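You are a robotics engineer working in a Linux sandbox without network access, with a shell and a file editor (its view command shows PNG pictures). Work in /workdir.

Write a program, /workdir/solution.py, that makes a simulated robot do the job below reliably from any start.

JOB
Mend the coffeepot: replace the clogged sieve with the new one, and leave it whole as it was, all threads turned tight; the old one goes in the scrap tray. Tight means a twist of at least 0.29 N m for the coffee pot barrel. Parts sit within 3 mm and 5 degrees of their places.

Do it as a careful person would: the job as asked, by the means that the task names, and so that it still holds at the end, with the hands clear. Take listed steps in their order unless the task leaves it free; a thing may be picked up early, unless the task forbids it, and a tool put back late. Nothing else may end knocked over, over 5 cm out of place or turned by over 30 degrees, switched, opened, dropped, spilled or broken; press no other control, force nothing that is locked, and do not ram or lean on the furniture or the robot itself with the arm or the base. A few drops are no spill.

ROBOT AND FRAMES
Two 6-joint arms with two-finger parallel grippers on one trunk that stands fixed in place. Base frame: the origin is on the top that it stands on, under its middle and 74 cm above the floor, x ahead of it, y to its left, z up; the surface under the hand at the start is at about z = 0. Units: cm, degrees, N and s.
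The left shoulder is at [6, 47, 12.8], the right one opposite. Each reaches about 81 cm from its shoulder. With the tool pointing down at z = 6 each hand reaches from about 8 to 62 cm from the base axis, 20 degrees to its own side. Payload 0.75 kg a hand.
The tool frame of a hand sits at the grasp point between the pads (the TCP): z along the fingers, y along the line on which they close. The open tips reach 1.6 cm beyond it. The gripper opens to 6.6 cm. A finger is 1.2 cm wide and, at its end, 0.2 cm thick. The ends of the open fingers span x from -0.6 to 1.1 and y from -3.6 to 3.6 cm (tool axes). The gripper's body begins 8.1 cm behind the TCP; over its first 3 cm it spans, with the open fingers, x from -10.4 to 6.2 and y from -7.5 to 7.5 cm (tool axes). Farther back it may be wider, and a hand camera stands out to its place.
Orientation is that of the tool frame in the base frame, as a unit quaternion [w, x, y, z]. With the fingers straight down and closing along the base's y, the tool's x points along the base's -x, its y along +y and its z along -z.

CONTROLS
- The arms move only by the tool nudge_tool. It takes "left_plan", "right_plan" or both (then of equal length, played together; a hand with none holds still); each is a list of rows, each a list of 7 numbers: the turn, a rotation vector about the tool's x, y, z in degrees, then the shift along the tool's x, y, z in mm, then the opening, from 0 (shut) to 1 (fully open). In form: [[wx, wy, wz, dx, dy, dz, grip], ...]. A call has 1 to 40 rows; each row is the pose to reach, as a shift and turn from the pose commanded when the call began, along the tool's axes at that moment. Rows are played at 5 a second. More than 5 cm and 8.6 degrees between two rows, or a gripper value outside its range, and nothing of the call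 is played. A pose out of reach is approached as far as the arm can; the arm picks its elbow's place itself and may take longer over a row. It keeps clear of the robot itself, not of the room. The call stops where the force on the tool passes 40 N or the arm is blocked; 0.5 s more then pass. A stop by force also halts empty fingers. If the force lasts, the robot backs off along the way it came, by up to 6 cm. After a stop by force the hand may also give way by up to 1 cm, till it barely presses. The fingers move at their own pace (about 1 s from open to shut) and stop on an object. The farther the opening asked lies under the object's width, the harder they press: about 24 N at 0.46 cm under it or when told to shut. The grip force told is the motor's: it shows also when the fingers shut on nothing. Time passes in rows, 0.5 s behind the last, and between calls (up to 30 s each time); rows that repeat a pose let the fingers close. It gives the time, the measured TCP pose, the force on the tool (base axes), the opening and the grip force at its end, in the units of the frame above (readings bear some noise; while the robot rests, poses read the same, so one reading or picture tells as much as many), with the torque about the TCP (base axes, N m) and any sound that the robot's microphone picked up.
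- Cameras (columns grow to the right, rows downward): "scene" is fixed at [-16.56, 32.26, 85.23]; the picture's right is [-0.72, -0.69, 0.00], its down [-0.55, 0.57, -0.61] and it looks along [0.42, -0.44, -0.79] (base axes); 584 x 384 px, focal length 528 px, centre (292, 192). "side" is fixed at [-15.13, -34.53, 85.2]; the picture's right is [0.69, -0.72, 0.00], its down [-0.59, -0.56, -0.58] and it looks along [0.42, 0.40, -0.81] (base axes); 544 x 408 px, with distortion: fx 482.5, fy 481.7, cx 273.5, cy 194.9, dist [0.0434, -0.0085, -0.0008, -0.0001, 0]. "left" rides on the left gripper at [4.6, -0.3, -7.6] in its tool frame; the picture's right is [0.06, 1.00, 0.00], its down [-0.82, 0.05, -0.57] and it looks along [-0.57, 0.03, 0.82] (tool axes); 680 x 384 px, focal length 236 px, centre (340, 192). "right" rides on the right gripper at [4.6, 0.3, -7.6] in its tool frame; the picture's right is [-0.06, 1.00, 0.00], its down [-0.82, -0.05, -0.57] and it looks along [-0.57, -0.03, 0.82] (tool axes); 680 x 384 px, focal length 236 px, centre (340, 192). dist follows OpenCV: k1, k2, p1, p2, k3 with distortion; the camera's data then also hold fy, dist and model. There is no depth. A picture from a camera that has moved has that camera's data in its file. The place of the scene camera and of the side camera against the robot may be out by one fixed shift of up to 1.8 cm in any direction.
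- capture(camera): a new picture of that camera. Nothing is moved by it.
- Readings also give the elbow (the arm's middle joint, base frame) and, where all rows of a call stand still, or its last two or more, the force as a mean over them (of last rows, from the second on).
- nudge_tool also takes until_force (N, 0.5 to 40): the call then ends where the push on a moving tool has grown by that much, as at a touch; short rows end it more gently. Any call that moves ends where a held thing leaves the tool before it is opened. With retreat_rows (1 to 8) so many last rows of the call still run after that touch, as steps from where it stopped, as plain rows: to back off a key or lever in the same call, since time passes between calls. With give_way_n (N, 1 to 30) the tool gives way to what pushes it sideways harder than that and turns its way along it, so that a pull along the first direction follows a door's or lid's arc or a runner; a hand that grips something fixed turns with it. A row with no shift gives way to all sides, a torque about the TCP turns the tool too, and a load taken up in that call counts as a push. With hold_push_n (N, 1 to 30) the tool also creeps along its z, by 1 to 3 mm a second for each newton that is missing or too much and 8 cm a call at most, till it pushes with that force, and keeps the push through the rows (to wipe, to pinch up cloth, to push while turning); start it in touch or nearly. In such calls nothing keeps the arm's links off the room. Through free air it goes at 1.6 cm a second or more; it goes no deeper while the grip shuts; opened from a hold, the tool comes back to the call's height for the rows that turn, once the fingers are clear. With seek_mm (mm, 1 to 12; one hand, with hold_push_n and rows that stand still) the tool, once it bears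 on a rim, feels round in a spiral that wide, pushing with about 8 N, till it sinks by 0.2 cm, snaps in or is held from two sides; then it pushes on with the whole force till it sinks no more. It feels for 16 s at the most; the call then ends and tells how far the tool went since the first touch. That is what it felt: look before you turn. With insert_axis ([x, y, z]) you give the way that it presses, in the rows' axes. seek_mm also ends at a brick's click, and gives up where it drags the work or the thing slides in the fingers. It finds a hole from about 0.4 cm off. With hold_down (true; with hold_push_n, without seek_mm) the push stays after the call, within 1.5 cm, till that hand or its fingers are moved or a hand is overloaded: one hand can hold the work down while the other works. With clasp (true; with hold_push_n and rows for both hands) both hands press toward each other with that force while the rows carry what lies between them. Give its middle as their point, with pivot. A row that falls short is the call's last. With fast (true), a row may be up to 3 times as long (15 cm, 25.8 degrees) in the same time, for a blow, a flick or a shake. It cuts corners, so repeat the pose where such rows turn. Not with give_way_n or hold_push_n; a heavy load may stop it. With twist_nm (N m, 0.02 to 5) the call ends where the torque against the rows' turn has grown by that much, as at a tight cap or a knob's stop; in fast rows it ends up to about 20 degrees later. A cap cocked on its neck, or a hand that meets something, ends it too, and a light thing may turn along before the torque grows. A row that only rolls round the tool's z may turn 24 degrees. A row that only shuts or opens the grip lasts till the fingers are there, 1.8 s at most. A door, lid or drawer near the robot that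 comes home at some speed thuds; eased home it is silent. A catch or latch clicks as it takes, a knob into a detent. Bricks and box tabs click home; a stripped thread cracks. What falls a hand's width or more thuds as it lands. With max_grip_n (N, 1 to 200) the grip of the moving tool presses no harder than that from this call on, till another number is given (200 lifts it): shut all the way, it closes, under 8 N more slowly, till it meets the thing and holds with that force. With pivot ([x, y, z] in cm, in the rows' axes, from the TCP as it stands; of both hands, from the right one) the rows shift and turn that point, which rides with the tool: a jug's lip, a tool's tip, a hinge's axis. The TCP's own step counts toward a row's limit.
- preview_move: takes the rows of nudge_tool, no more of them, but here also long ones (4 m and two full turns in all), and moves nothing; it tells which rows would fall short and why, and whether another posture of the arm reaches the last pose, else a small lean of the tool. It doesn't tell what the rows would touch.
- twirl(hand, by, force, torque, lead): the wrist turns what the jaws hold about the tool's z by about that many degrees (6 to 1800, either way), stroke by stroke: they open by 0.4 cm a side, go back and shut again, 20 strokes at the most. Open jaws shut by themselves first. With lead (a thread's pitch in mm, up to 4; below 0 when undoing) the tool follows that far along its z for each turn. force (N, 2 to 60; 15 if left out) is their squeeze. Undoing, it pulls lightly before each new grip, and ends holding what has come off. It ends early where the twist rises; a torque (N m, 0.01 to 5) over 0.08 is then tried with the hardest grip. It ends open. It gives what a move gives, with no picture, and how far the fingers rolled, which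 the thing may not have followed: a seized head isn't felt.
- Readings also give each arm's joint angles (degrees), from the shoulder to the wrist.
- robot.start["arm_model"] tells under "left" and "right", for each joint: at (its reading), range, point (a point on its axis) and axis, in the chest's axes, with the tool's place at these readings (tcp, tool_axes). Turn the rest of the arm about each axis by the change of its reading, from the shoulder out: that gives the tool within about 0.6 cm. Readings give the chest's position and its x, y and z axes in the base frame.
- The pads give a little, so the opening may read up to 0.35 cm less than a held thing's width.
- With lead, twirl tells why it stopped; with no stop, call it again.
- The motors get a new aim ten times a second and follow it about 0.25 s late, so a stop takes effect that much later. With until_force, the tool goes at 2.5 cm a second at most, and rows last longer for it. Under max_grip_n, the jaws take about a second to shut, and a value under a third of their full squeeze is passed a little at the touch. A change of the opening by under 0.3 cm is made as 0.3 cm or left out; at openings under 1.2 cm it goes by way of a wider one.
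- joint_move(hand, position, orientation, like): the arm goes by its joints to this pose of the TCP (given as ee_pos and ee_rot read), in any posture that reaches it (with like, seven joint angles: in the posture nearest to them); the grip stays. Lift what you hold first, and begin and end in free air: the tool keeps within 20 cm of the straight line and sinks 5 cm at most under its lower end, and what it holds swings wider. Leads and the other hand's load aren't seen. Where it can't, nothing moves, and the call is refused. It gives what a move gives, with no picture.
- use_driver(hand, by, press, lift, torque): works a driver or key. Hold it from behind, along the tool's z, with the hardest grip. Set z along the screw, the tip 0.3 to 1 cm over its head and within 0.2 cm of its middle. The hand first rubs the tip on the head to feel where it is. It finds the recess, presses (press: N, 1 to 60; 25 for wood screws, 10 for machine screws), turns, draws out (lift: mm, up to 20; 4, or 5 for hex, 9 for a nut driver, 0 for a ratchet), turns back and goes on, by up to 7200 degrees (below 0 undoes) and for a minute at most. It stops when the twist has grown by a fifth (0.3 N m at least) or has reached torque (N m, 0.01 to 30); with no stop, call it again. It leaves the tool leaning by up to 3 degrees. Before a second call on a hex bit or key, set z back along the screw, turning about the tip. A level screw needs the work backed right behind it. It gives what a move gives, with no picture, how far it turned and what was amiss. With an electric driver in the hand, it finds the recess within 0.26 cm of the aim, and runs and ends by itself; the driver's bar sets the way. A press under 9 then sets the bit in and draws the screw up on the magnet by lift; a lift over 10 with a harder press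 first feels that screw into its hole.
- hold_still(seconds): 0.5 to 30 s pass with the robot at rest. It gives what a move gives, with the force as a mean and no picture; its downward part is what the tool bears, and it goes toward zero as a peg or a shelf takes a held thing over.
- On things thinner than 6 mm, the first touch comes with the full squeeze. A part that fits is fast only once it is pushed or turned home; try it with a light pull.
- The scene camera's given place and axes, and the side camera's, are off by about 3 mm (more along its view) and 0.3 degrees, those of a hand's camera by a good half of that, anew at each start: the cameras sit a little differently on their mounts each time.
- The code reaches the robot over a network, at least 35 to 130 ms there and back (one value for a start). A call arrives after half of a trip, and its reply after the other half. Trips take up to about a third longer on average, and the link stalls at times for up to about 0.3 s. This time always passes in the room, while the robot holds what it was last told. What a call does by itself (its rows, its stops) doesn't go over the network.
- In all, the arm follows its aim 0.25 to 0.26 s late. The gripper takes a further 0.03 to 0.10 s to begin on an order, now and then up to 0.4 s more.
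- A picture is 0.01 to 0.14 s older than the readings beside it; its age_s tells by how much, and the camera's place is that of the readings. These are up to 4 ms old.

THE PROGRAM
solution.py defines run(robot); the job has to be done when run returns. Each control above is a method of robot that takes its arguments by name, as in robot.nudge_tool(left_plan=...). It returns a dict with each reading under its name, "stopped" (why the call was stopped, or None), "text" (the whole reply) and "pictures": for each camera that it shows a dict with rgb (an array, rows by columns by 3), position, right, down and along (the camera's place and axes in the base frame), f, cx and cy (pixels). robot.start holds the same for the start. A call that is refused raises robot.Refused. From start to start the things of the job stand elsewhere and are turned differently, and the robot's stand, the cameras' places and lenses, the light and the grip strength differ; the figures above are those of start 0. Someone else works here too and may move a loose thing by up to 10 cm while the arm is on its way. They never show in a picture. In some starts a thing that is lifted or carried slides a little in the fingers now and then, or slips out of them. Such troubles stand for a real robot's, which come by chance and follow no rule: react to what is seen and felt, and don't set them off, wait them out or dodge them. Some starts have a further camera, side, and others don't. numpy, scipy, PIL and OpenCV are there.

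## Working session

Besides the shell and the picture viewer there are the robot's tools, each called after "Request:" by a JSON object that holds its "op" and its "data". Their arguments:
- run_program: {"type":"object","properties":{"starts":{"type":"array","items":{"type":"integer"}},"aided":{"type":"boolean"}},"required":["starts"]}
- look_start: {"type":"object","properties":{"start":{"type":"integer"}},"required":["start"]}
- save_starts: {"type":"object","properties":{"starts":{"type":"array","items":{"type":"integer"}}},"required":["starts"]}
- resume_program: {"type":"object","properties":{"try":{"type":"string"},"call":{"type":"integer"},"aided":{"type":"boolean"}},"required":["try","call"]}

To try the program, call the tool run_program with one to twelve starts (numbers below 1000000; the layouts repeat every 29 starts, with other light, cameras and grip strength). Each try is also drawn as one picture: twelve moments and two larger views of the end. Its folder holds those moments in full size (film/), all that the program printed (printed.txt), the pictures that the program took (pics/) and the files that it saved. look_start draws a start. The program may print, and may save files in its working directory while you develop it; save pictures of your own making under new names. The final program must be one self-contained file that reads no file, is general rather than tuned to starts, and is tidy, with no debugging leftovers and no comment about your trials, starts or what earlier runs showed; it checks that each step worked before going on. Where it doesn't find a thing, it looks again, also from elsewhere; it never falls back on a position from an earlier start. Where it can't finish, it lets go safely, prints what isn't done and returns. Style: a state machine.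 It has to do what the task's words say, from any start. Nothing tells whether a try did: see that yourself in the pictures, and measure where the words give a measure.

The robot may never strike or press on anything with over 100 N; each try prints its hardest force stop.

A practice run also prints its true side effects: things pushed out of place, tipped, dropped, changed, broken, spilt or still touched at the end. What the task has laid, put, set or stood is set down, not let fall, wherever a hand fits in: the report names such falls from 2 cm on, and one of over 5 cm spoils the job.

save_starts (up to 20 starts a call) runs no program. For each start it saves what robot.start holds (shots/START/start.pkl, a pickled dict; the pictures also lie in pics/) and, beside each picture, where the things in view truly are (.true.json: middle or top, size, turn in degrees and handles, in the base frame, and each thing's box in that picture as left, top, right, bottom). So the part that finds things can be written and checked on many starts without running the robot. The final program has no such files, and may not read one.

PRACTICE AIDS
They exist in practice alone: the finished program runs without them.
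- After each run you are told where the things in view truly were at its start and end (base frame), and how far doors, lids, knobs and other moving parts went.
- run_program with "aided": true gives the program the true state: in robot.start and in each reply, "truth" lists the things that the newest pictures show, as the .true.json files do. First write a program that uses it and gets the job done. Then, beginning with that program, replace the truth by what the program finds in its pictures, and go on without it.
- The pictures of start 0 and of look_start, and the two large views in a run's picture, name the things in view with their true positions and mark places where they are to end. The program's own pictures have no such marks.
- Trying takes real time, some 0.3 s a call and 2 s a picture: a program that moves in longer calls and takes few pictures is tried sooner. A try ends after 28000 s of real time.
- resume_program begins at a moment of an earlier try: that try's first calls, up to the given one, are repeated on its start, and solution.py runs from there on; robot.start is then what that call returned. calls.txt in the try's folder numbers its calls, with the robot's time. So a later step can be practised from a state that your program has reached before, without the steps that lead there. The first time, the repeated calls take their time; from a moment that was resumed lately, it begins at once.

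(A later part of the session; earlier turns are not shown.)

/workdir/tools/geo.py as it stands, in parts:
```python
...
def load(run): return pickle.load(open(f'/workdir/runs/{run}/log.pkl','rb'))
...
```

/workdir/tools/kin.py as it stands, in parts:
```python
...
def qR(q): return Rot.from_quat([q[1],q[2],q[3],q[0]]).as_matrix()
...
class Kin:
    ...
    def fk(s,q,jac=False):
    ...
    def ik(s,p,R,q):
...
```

View /tmp/a.png

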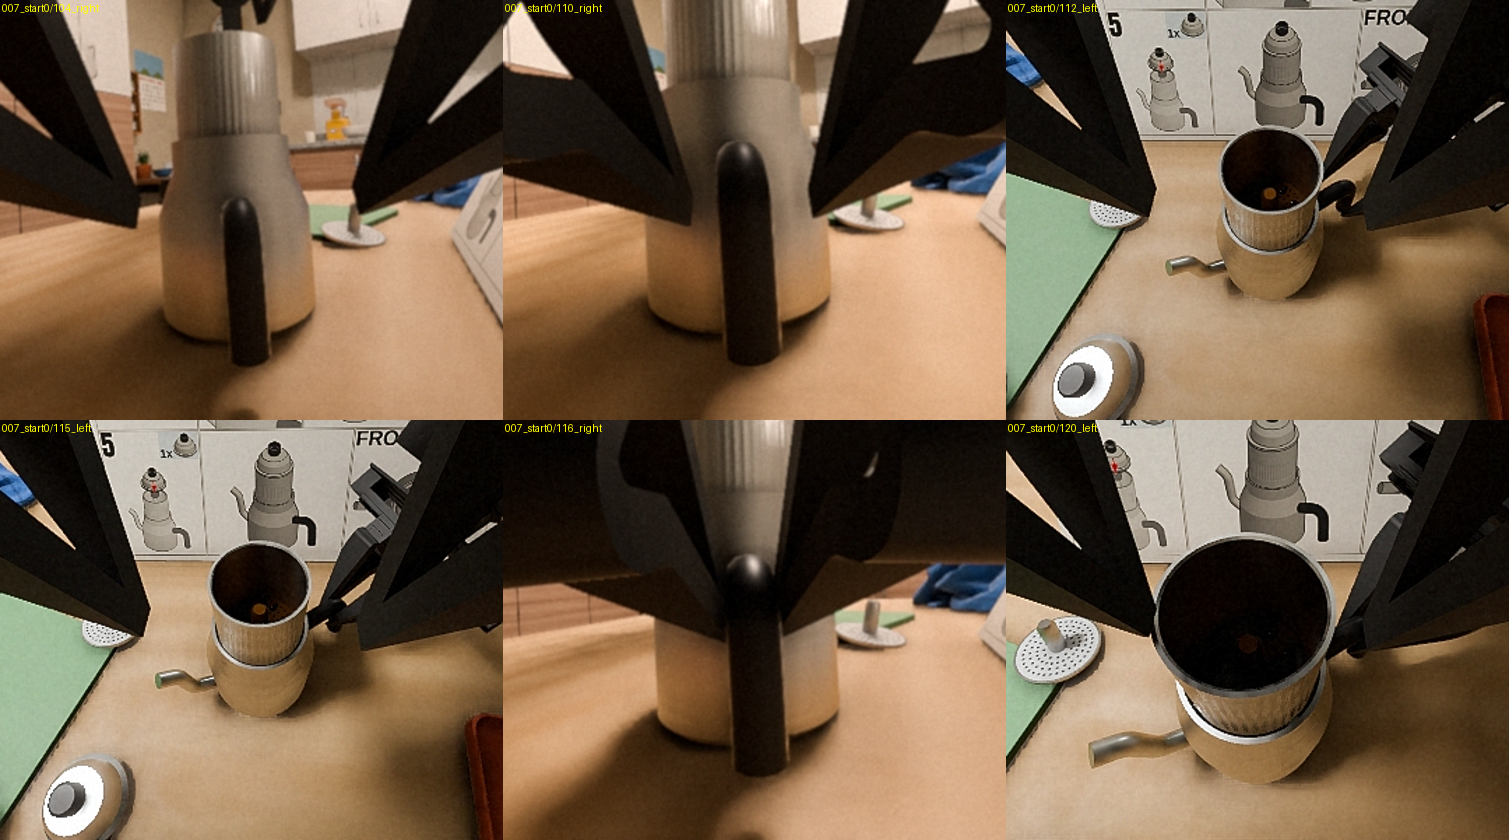

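```bash
cd /workdir; cat > /tmp/an.py <<'EOF'
from kin import *
np.set_printoptions(precision=2,suppress=True,linewidth=200)
for run in ('004_start0','004_start22'):
    L=pickle.load(open(f'runs/{run}/log.pkl','rb'))
    st=L[0]['o'];K={h:Kin(st,h) for h in('left','right')}
    E=[];W=[];T=[];TT=[];near=[]
    for e in L[1:]:
        if e['kind']!='move' or e['hand']!='left':continue
        h=e['hand'];o=e['o'];k=K[h]
        q=np.array(o[h+'_joint angles'])[J]
        p,R,Jm=k.fk(q,True)
        qm=k.ik(np.array(o[h+'_ee_pos']),qR(o[h+'_ee_rot']),q);qc=k.ik(e['p'],e['R'],q)
        w=np.r_[o[h+'_ft_force'],o[h+'_wrist_torque']]
        E.append(qc-qm);W.append(w);near.append(np.linalg.norm(e['p']-[27,8,24])<2)
        T.append(Jm[:3].T@w[:3]*180/np.pi/100);TT.append(Jm[3:].T@w[3:])
    E=np.array(E);W=np.array(W);T=np.array(T);TT=np.array(TT);near=np.array(near)
    A=np.c_[W,np.ones(len(W))][near]
    c,*_=np.linalg.lstsq(A,E[near],rcond=None);print(c.T*10,'rms',(A@c-E[near]).std(0),E[near].std(0))
    print('F vs E');A=np.c_[E,np.ones(len(W))][near];c,*_=np.linalg.lstsq(A,W[near],rcond=None);print(c.T,(A@c-W[near]).std(0))
    print('tau vs E');c,*_=np.linalg.lstsq(A,(T+TT)[near],rcond=None);print(c.T,(A@c-(T+TT)[near]).std(0))
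EOF
./py /tmp/an.py
```

```text
[[  1.37   0.8    0.27  -1.97  -2.56 -18.2   -0.5 ]
 [ -0.74   1.19   1.64   0.08  -1.79  -1.33  -2.49]
 [  0.19   0.15   0.77   4.91  -3.9   -8.01  -0.  ]
 [ -0.81  -0.36   0.16  -0.69  -1.69   9.61   1.  ]
 [ -0.18  -0.14  -0.17 -10.37   0.18   1.1   -1.41]
 [  0.68   0.49   0.4   -1.76  -5.52 -34.11  -0.4 ]] rms [0.13 0.21 0.27 0.15 0.21 0.2 ] [0.19 0.79 0.51 0.17 0.34 0.24]
F vs E
[[ 3.1  -4.47  4.49  0.67  1.8  -0.13 -1.3 ]
 [-0.92  8.4  -8.8  -1.87 -3.75 -0.47  2.57]
 [ 0.53 -2.3   8.58  0.67  2.74  1.03 -1.15]
 [-0.09 -0.03  0.21 -0.07 -0.15  0.03 -0.03]
 [ 0.05 -0.05  0.07 -0.08 -0.08  0.01 -0.03]
 [-0.02 -0.01 -0.02  0.03 -0.02 -0.05 -0.02]] [1.89 3.55 2.59 0.12 0.08 0.03]
tau vs E
[[-1.01 -0.01  0.1   0.1   0.09  0.22 -0.03]
 [-0.08 -0.08 -2.58 -0.27 -0.97 -0.36  0.11]
 [-0.63  2.13 -3.92 -0.74 -1.64 -0.31  0.72]
 [-0.36 -0.04 -0.01 -0.02  0.02  0.05 -0.04]
 [-0.52  1.85 -1.7  -0.51 -0.95 -0.05  0.55]
 [-0.02 -0.01 -0.02  0.03 -0.02 -0.05 -0.02]] [0.22 0.64 1.27 0.09 0.69 0.03]
[[  0.61   0.4    0.3   -2.93  -2.91 -18.11  -0.03]
 [ -0.33   1.61   1.85  -1.06   3.23   1.04  -1.41]
 [  0.04  -0.01   0.5    9.02  -4.18  -8.8    0.62]
 [  0.18   0.08   0.21  -1.13  -9.92  10.07   1.01]
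 [ -0.09  -0.04   0.01 -12.15   0.4    6.92  -1.8 ]
 [  0.24   0.24   0.35  -0.74  -6.53 -30.16  -0.12]] rms [0.1  0.2  0.28 0.13 0.21 0.16] [0.13 0.89 0.54 0.14 0.35 0.19]
F vs E
[[  3.91  -3.68   6.29   2.13   3.84   0.7   -0.63]
 [ -1.63   7.11 -11.87  -2.02  -7.82  -1.79   1.16]
 [  2.37  -1.57  10.22   2.07   4.89   1.33  -0.88]
 [ -0.05  -0.03   0.33   0.02   0.     0.06  -0.03]
 [  0.01  -0.03   0.16  -0.12   0.03   0.03   0.01]
 [ -0.07  -0.    -0.01   0.02  -0.01  -0.04  -0.01]] [1.93 3.48 2.63 0.12 0.07 0.02]
tau vs E
[[-1.09 -0.05  0.07 -0.41  0.19  0.14  0.01]
 [-0.81 -0.22 -2.73 -0.73 -1.24 -0.25  0.17]
 [-1.24  1.69 -4.83 -1.1  -2.89 -0.57  0.39]
 [-0.41 -0.04 -0.02 -0.22  0.05  0.03  0.01]
 [-0.69  1.56 -2.3  -0.58 -1.74 -0.31  0.24]
 [-0.06  0.   -0.01  0.03 -0.02 -0.04 -0.01]] [0.22 0.64 1.27 0.1  0.66 0.02]
```

```bash
cd /workdir; cat > /tmp/an.py <<'EOF'
from kin import *
np.set_printoptions(precision=2,suppress=True,linewidth=200,formatter={'float':lambda x:'%5.2f'%x})
for run in ('004_start22',):
    L=pickle.load(open(f'runs/{run}/log.pkl','rb'))
    st=L[0]['o'];K={h:Kin(st,h) for h in('left','right')};qp=None
    for e in L[2:62]:
        if e['kind']!='move' or e['hand']!='left':continue
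        h=e['hand'];o=e['o'];k=K[h]
        q=np.array(o[h+'_joint angles'])[J]
        p,R,Jm=k.fk(q,True)
        qc=k.ik(e['p'],e['R'],q)
        w=np.r_[o[h+'_ft_force'],o[h+'_wrist_torque']]
        # wrench taken at the wrist centre
        Jw=Jm[:3]-np.cross(Jm[3:].T,R[:,2]*20).T*np.pi/180
        if qp is not None: print(e['tag'][-2:],'dq',(q-qp)[[0,1,2,4]],'e',(qc-q)[[0,1,2,4]],'tau',(Jm[:3].T@w[:3]*.573)[:3],(Jm[3:].T@w[3:])[[1,4]],np.array(o[h+'_ee_pos'])-p)
        qp=q
EOF
./py /tmp/an.py
```

```text
p0 dq [ 0.00  0.40  0.20 -0.20] e [-0.25  0.53  0.07 -0.47] tau [-0.03  0.75  2.96] [-0.06 -0.06] [ 0.02 -0.03 -0.00]
p0 dq [-0.40  0.40 -0.30  0.00] e [-0.19  0.47 -0.14 -0.30] tau [-0.32  1.54  4.25] [-0.10 -0.10] [ 0.02  0.02 -0.04]
p0 dq [-0.40  0.40 -0.70  0.10] e [-0.12  0.41  0.04 -0.23] tau [-0.09  2.01  4.33] [-0.25 -0.25] [-0.03 -0.00  0.02]
p0 dq [-0.40  0.30 -0.30  0.10] e [-0.06  0.46 -0.19 -0.15] tau [ 0.42  1.57  4.31] [-0.32 -0.32] [-0.02 -0.02  0.02]
p0 dq [-0.30  0.50 -0.90  0.40] e [-0.09  0.32  0.17 -0.37] tau [ 0.26  1.64  4.20] [-0.30 -0.30] [ 0.00  0.02 -0.02]
p0 dq [ 0.00  0.00  0.00  0.00] e [ 0.24 -0.04  0.71 -0.55] tau [-0.19 -1.15 -1.05] [ 0.12  0.12] [ 0.01  0.01 -0.02]
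p0 dq [ 0.30  0.00  0.40  0.00] e [ 0.28 -0.39  0.84 -0.73] tau [-0.26 -1.80 -2.69] [ 0.29  0.29] [-0.01 -0.01 -0.04]
p0 dq [ 0.50  0.00  0.50 -0.10] e [ 0.11 -0.73  0.86 -0.80] tau [ 0.07 -1.47 -3.18] [ 0.30  0.30] [ 0.04  0.01 -0.05]
p0 dq [ 0.30  0.00  0.40 -0.10] e [ 0.15 -1.07  0.97 -0.87] tau [-0.29 -1.34 -3.59] [ 0.29  0.29] [ 0.03 -0.01  0.01]
p0 dq [ 0.30  0.00  0.70 -0.30] e [ 0.19 -1.40  0.76 -0.74] tau [ 0.20 -1.42 -4.24] [ 0.32  0.32] [ 0.00 -0.00  0.01]
p0 dq [ 0.40 -0.10  0.80 -0.30] e [ 0.13 -1.63  0.45 -0.60] tau [-0.03 -1.08 -4.40] [ 0.29  0.29] [-0.01 -0.02  0.01]
p0 dq [ 0.40 -0.40  0.50 -0.30] e [ 0.08 -1.55  0.42 -0.45] tau [-0.21 -1.03 -4.56] [ 0.32  0.32] [ 0.01  0.05  0.01]
p0 dq [ 0.40 -0.20  0.20 -0.10] e [ 0.03 -1.66  0.69 -0.50] tau [-0.36 -0.74 -4.22] [ 0.27  0.27] [-0.03 -0.00 -0.01]
p0 dq [ 0.40 -0.40  0.60 -0.10] e [-0.02 -1.57  0.55 -0.55] tau [-0.37 -0.66 -4.23] [ 0.26  0.26] [ 0.02  0.00  0.05]
p0 dq [ 0.30 -0.20  0.30 -0.10] e [ 0.03 -1.68  0.69 -0.59] tau [-0.13 -0.62 -4.20] [ 0.31  0.31] [ 0.03  0.01  0.05]
p0 dq [-0.30 -0.10  0.00  0.00] e [-0.26 -1.07 -0.06 -0.35] tau [ 0.31  0.95 -0.62] [ 0.08  0.08] [-0.01  0.01 -0.02]
p0 dq [-0.60  0.00 -0.40  0.00] e [-0.24 -0.54 -0.43 -0.10] tau [ 0.26  2.10  2.50] [-0.13 -0.13] [-0.01  0.02  0.02]
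p0 dq [-0.60  0.00 -0.90  0.10] e [-0.21 -0.00 -0.34  0.06] tau [ 0.47  1.58  3.41] [-0.28 -0.28] [-0.05 -0.00 -0.00]
p1 dq [-0.20  0.00  0.30  0.10] e [-0.19 -0.61  0.26 -0.33] tau [ 0.20 -0.68 -2.96] [ 0.19  0.19] [ 0.01  0.00  0.02]
p1 dq [-0.20  0.00  0.80 -0.20] e [-0.18 -1.21  0.35 -0.42] tau [ 0.07 -1.23 -4.07] [ 0.31  0.31] [ 0.02 -0.00  0.02]
p1 dq [-0.20 -0.20  0.70 -0.30] e [-0.17 -1.60  0.52 -0.39] tau [ 0.13 -0.40 -4.07] [ 0.30  0.30] [ 0.00  0.03 -0.00]
p1 dq [-0.20 -0.60  0.80 -0.20] e [-0.16 -1.59  0.58 -0.46] tau [ 0.13 -0.76 -4.27] [ 0.34  0.34] [-0.01  0.01 -0.01]
p1 dq [-0.10 -0.60  0.90 -0.30] e [-0.26 -1.57  0.51 -0.42] tau [ 0.25 -0.79 -4.04] [ 0.29  0.29] [ 0.02  0.02  0.05]
p1 dq [ 0.00 -0.10  0.00  0.00] e [-0.06 -0.89 -0.32 -0.16] tau [-0.03  0.82 -0.24] [ 0.12  0.12] [ 0.04  0.03 -0.01]
p1 dq [ 0.00  0.00 -0.70  0.10] e [ 0.13 -0.30 -0.48  0.01] tau [-0.27  1.93  2.81] [-0.28 -0.28] [-0.02 -0.02  0.01]
p1 dq [ 0.20  0.00 -0.80  0.20] e [ 0.12  0.29 -0.55  0.08] tau [-0.14  1.75  3.69] [-0.31 -0.31] [ 0.01 -0.01  0.02]
p1 dq [ 0.20  0.10 -1.00  0.40] e [ 0.11  0.79 -0.44 -0.03] tau [-0.40  1.76  4.65] [-0.30 -0.30] [ 0.04  0.02 -0.02]
p1 dq [ 0.20  0.60 -0.80  0.20] e [ 0.09  0.80 -0.54  0.06] tau [-0.02  1.35  3.88] [-0.31 -0.31] [-0.01 -0.01  0.00]
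p1 dq [ 0.20  0.80 -1.10  0.30] e [ 0.07  0.61 -0.36  0.07] tau [-0.41  1.43  4.15] [-0.27 -0.27] [ 0.01  0.01 -0.01]
p1 dq [ 0.10  0.50 -0.80  0.30] e [ 0.16  0.74 -0.50  0.09] tau [-0.31  1.46  4.19] [-0.27 -0.27] [-0.01  0.02  0.04]
p1 dq [ 0.30  0.60 -0.80  0.20] e [ 0.03  0.77 -0.66  0.21] tau [ 0.07  1.75  4.26] [-0.26 -0.26] [ 0.02  0.03  0.02]
p1 dq [ 0.20  0.90 -1.40  0.60] e [ 0.01  0.51 -0.24 -0.05] tau [-0.42  2.09  4.43] [-0.27 -0.27] [-0.03  0.00  0.03]
p1 dq [ 0.30  0.60 -1.10  0.40] e [-0.11  0.56 -0.14 -0.10] tau [ 0.15  2.02  4.50] [-0.27 -0.27] [ 0.02  0.02  0.02]
p1 dq [-0.20  0.00  0.90 -0.10] e [-0.21 -0.52  0.62 -0.58] tau [ 0.09 -1.78 -3.12] [ 0.30  0.30] [-0.03 -0.02  0.04]
p1 dq [-0.30  0.00  1.70 -0.60] e [-0.20 -1.57  0.52 -0.52] tau [-0.28 -1.11 -4.42] [ 0.30  0.30] [-0.04 -0.02  0.01]
p1 dq [-0.40 -1.00  1.60 -0.70] e [-0.11 -1.60  0.46 -0.34] tau [ 0.45 -0.93 -4.34] [ 0.31  0.31] [-0.05 -0.02  0.00]
p2 dq [ 0.00 -0.10  0.00  0.10] e [-0.11 -1.40 -0.27  0.19] tau [ 0.12  2.04  0.36] [-0.28 -0.28] [-0.00  0.02 -0.05]
p2 dq [ 0.00  0.00 -0.60  0.80] e [-0.11 -1.28 -0.43  0.03] tau [ 0.07  2.70  1.99] [-0.28 -0.28] [ 0.02 -0.00  0.01]
p2 dq [ 0.00  0.00 -0.60  0.50] e [-0.11 -1.16 -0.59  0.17] tau [ 0.07  2.35  2.10] [-0.29 -0.29] [ 0.01  0.01  0.02]
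p2 dq [ 0.00  0.00 -1.10  0.70] e [-0.11 -1.03 -0.27  0.12] tau [ 0.19  2.33  2.63] [-0.28 -0.28] [-0.01  0.02  0.04]
p2 dq [ 0.00 -0.10 -0.90  0.80] e [-0.11 -0.78 -0.17 -0.02] tau [ 0.33  2.47  2.73] [-0.32 -0.32] [ 0.01  0.01 -0.03]
p2 dq [ 0.00  0.00  0.00  0.00] e [-0.11 -0.93  0.63 -0.68] tau [ 0.00 -1.04 -2.39] [ 0.28  0.28] [ 0.02 -0.01  0.00]
p2 dq [ 0.00  0.00  0.70 -0.80] e [-0.11 -1.06  0.71 -0.53] tau [ 0.34 -1.38 -3.66] [ 0.30  0.30] [-0.00  0.01 -0.00]
p2 dq [ 0.00  0.00  1.10 -0.80] e [-0.11 -1.18  0.37 -0.37] tau [ 0.07 -1.50 -4.21] [ 0.30  0.30] [ 0.02  0.03  0.03]
p2 dq [ 0.00  0.00  0.40 -0.40] e [-0.11 -1.30  0.73 -0.61] tau [ 0.23 -1.28 -3.86] [ 0.31  0.31] [ 0.03 -0.00  0.03]
p2 dq [ 0.00  0.00  0.90 -0.80] e [-0.11 -1.40  0.56 -0.44] tau [-0.03 -1.24 -4.18] [ 0.30  0.30] [-0.01  0.03  0.01]
p2 dq [ 0.00 -0.10  0.90 -0.60] e [-0.11 -1.40  0.38 -0.46] tau [-0.05 -0.90 -3.96] [ 0.30  0.30] [ 0.04 -0.00 -0.02]
p2 dq [ 0.00  0.00  0.70 -0.60] e [-0.11 -1.49  0.39 -0.48] tau [-0.05 -0.70 -4.24] [ 0.30  0.30] [ 0.01  0.02  0.01]
p2 dq [-0.10  0.00  0.50 -0.60] e [-0.01 -1.57  0.59 -0.50] tau [ 0.16 -1.14 -4.45] [ 0.30  0.30] [-0.04 -0.02  0.01]
p2 dq [ 0.00 -0.10  0.70 -0.60] e [-0.01 -1.54  0.57 -0.51] tau [-0.04 -1.01 -4.73] [ 0.28  0.28] [-0.04  0.01 -0.05]
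p2 dq [ 0.00  0.00  0.60 -0.60] e [-0.01 -1.60  0.64 -0.52] tau [-0.33 -0.93 -4.22] [ 0.28  0.28] [-0.04 -0.02 -0.00]
p2 dq [ 0.00  0.00  0.00  0.30] e [-0.01 -1.49 -0.48  0.20] tau [-0.32  2.48  1.30] [-0.30 -0.30] [-0.06 -0.01  0.01]
p2 dq [ 0.10  0.00 -1.10  1.10] e [-0.11 -1.36 -0.54  0.12] tau [ 0.64  2.18  1.65] [-0.25 -0.25] [ 0.00  0.02  0.07]
p2 dq [ 0.00 -0.10 -1.30  1.20] e [-0.11 -1.10 -0.44 -0.04] tau [ 0.21  2.45  2.10] [-0.30 -0.30] [ 0.03 -0.03 -0.00]
ll dq [-0.10  0.00 -0.30  0.00] e [-0.01 -1.10 -0.14 -0.04] tau [ 0.48  1.92  1.64] [-0.25 -0.25] [-0.04 -0.02  0.02]
ll dq [ 0.00 -0.10 -0.10  0.10] e [-0.01 -1.00 -0.04 -0.14] tau [ 0.57  1.63  0.82] [-0.24 -0.24] [-0.02 -0.04 -0.03]
ll dq [ 0.00  0.00 -0.10  0.00] e [-0.01 -1.00  0.06 -0.14] tau [-0.03  1.36  0.45] [-0.17 -0.17] [-0.03  0.00  0.00]
ll dq [ 0.00 -0.10  0.00  0.00] e [-0.01 -0.90  0.06 -0.14] tau [-0.25  1.00  0.12] [-0.11 -0.11] [-0.00 -0.01  0.01]
t0 dq [ 0.00  0.00 -0.10  0.40] e [ 0.10 -0.54 -0.37  0.08] tau [ 0.05  1.97  2.81] [-0.28 -0.28] [ 0.01  0.01 -0.03]
```

```bash
cd /workdir; ls; cat dev/base.py; cat dev/e4.py; ls runs* 2>/dev/null | head -30
```

```text
all.txt
dev
pics
py
runs
shots
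solution.py
start0
tools
import numpy as np, pickle, cv2
from scipy.spatial.transform import Rotation as Rot
np.set_printoptions(precision=2,suppress=True,linewidth=200)
def qR(q): return Rot.from_quat([q[1],q[2],q[3],q[0]]).as_matrix()
def rv(v): return Rot.from_rotvec(v,degrees=True).as_matrix()
def vr(R): return Rot.from_matrix(R).as_rotvec(degrees=True)
DOWN=np.diag([-1.,1,-1])
def ori(yaw=0,pitch=0,roll=0): return rv([0,0,yaw])@rv([0,-pitch,0])@DOWN@rv([0,0,roll])
LOG=[]
OUT=open('out.txt','w')
def say(*a): print(*a,file=OUT,flush=True)
def save(): pickle.dump(LOG,open('log.pkl','wb'))
def truth(o): return {t['name']:t for t in o['truth']}
J=[0,1,3,4,5,6]
BAND=np.array([.3,1.0,.55,.2,.3,.35]); SAG=np.array([0,-.45,0,0,0,0])
class Arm:
    def __init__(s,robot,n,dq):
        s.r=robot;s.n=n;s.dq=np.array(dq,float)
        m=robot.start['arm_model'][n] if 'arm_model' in robot.start else MODEL[n]
        s.q0=np.array(m['at'])[J]
        s.pt=np.array(m['point'])[J]+[0,0,12.8]; s.ax=np.array(m['axis'])[J]; s.ax/=np.linalg.norm(s.ax,axis=1)[:,None]
        s.p0=np.array(m['tcp'])+[0,0,12.8]; s.R0=Rot.from_matrix(np.array(m['tool_axes']).T).as_matrix()
        s.s=np.zeros(6);s.g=1 if robot.start[n+'_width']>6.4 else 0;s.read(robot.start)
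    def fk(s,q,jac=False):
        R=np.eye(3);t=np.zeros(3);A=[];P=[]
        Rs=rv(s.ax*(q-s.q0)[:,None])
        for i in range(6):
            A.append(R@s.ax[i]);P.append(R@s.pt[i]+t)
            t=t+R@(s.pt[i]-Rs[i]@s.pt[i]);R=R@Rs[i]
        p=R@s.p0+t
        if jac:
            A=np.array(A);return p,R@s.R0,np.r_[np.cross(A,p-np.array(P)).T*np.pi/180,A.T]
        return p,R@s.R0
    def ik(s,p,R,q):
        q=np.array(q,float)
        for k in range(30):
            pp,RR,Jm=s.fk(q,True)
            e=np.r_[p-pp,vr(R@RR.T)]
            if np.abs(e).max()<1e-3:break
            d=np.linalg.solve(Jm.T@Jm+1e-5*np.eye(6),Jm.T@e); q+=d/max(1,np.abs(d).max()/15)
        return q
    def read(s,o):
        s.o=o
        s.q=s.ik(np.array(o[s.n+'_ee_pos']),qR(o[s.n+'_ee_rot']),np.array(o[s.n+'_joint angles'])[J])
        s.p,s.R=s.fk(s.q+s.dq)
        s.w=o[s.n+'_width']
    def go(s,p=None,R=None,g=None,tag='',step=3,hold=0,contact=False,comp=1,**k):
        R=s.R if R is None else R
        p=s.p if p is None else np.array(p,float)
        g=s.g if g is None else g
        w=vr(R@s.R.T)
        n=int(max(1,np.ceil(np.linalg.norm(p-s.p)/step),np.ceil(np.linalg.norm(w)/6)))
        qc0=s.q+SAG+BAND*s.s; pc,Rc=s.fk(qc0)
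        q=s.q;rows=[];sg=s.s
        for i in range(1,n+1):
            qn=s.ik(s.p+(p-s.p)*i/n,rv(w*i/n)@s.R,q+s.dq)-s.dq
            sg=np.clip((qn-q)*n**.5/.12,-1,1)*comp;q=qn
            qc=q+SAG+BAND*sg;pp,RR=s.fk(qc)
            rows.append([float(x) for x in (*vr(Rc.T@RR),*(10*Rc.T@(pp-pc)),g)])
        rows+=[rows[-1]]*hold
        o=s.r.nudge_tool(**{s.n+'_plan':rows},**k)
        s.g=g;s.read(o)
        s.s=(qc-s.q-SAG)/BAND
        if not contact: s.s=np.clip(s.s,-1,1)
        if o['stopped'] or 'hold_push_n' in k or 'give_way_n' in k: s.s=np.zeros(6)
        s.note(o,tag,p,R,q)
        return o
    def fine(s,p,R,tol=.06,n=4,tag='fine',**k):
        for i in range(n):
            s.go(p,R,tag=tag,**k)
            if np.linalg.norm((s.p-p)*[1,1,.4])<tol:break
    def grip(s,g,**k):
        s.g=g
        o=s.r.nudge_tool(**{s.n+'_plan':[[0,0,0,0,0,0,g]]*2},**k);s.read(o);s.note(o,'grip')
    def call(s,name,**k):
        o=getattr(s.r,name)(**k);s.read(o);s.s=np.zeros(6);s.note(o,name);return o
    def note(s,o,tag='',p=None,R=None,q=None):
        LOG.append(dict(kind='move',hand=s.n,p=s.p,R=s.R,o=o,tag=tag,q=s.q,qd=q,s=s.s))
        extra=[l for l in o['text'].split('\n') if not l.startswith(('left_','right_','chest','time_s','left joints','right joints'))]
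        say(len(LOG),tag,s.n[0],o['time_s'],'p',s.p,'z',(s.R[:2,2]*57.3).round(1),('err %s'%(s.p-p) if p is not None else ''),'F',o[s.n+'_ft_force'],'T',o[s.n+'_wrist_torque'],'w',o[s.n+'_width'],o[s.n+'_grip_force'],o['stopped'] or '',extra or '')
    def look(s,tag='',cam=None):
        o=s.r.capture(camera=cam or s.n)
        LOG.append(dict(kind='pic',hand=s.n,cam=cam or s.n,p=s.p,R=s.R,o={**s.o,**o},tag=tag,q=s.q))
        say(len(LOG),'pic',tag,cam or s.n,' '.join('%s%s y%d t%d'%(t['name'].replace('coffee ','').replace('pot ','')[:4],t['centre'],t['yaw'],t['tilt']) for t in o.get('truth',[]) if 'tilt' in t and not any(x in t['name'] for x in('leaf','board','tray'))).replace(', ',','))
        return o
MODEL={'left': {'at': [49.91, 7.99, 0.0, 66.22, 0.04, 106.51, 49.89], 'range': [[-175.0, 175.0], [-104.0, 70.0], [0.0, 0.0], [2.0, 178.0], [-175.0, 175.0], [-105.0, 126.0], [-175.0, 175.0]], 'point': [[6.0, 47.0, -4.8], [6.0, 47.0, 0.0], [6.0, 47.0, 0.0], [12.48, 39.3, 28.89], [24.88, 24.58, 34.33], [31.07, 17.21, 37.05], [30.98, 17.31, 26.58]], 'axis': [[0.0, 0.0, -1.0], [0.765, 0.644, 0.0], [0.0, 0.0, 0.0], [0.765, 0.644, 0.0], [-0.6197, 0.7362, -0.2721], [0.7652, 0.6438, -0.0007], [0.0086, -0.0092, 0.9999]], 'slides': [False, False, False, False, False, False, False], 'tcp': [30.91, 17.4, 17.08], 'tool_axes': [[-1.0, -0.0002, 0.0078], [-0.0002, 1.0, 0.0092], [-0.0078, 0.0092, -0.9999]]}, 'right': {'at': [61.46, 33.62, 0.0, 25.66, 0.01, 121.49, 61.4], 'range': [[-175.0, 175.0], [-104.0, 70.0], [0.0, 0.0], [2.0, 178.0], [-175.0, 175.0], [-105.0, 126.0], [-175.0, 175.0]], 'point': [[6.0, -47.0, -4.8], [6.0, -47.0, 0.0], [6.0, -47.0, 0.0], [16.3, -28.05, 21.69], [24.52, -12.95, 31.9], [28.63, -5.39, 37.01], [28.56, -5.52, 26.54]], 'axis': [[0.0, 0.0, 1.0], [-0.8785, 0.4777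, 0.0], [0.0, 0.0, 0.0], [-0.8785, 0.4777, 0.0], [0.4107, 0.7552, 0.5108], [-0.8785, 0.4777, 0.0001], [-0.0065, -0.0117, -0.9999]], 'slides': [False, False, False, False, False, False, False], 'tcp': [28.5, -5.63, 17.04], 'tool_axes': [[-1.0, -0.0003, 0.0057], [-0.0004, 0.9999, -0.0117], [-0.0057, -0.0117, -0.9999]]}}
def run(robot):
    LOG.append(dict(kind='start',o=robot.start))
    L=Arm(robot,'left',[-1.3,-1.25,.1,2.1,-.15,2.2]);R=Arm(robot,'right',[.2,1,-2.3,-2.1,4.3,-.3])
    try:
        c=np.array([28.4,4.35,0]);Z=np.array([0,0,1.]);D=ori();X=np.array([.3,0,0])
        a=np.radians(-59);u=np.array([np.cos(a),np.sin(a),0]);H=ori(121,58)
        g=c+u*7.1+Z*6.8
        R.go(g-H[:,2]*8,H);R.fine(g-H[:,2]*4,H,n=2);R.look('handle');R.grip(.55)
        R.fine(g,H,n=3,comp=.8);R.look('handle')
        L.go([23,5,24],D);L.look('hold')
        R.grip(0);L.look('held');R.look('held')
        L.fine(c+Z*18,D,n=3,comp=.8);L.look('barrel')
    finally: save()
003_start0
004_start0
004_start22
005_start0
006_start0
007_start0
```

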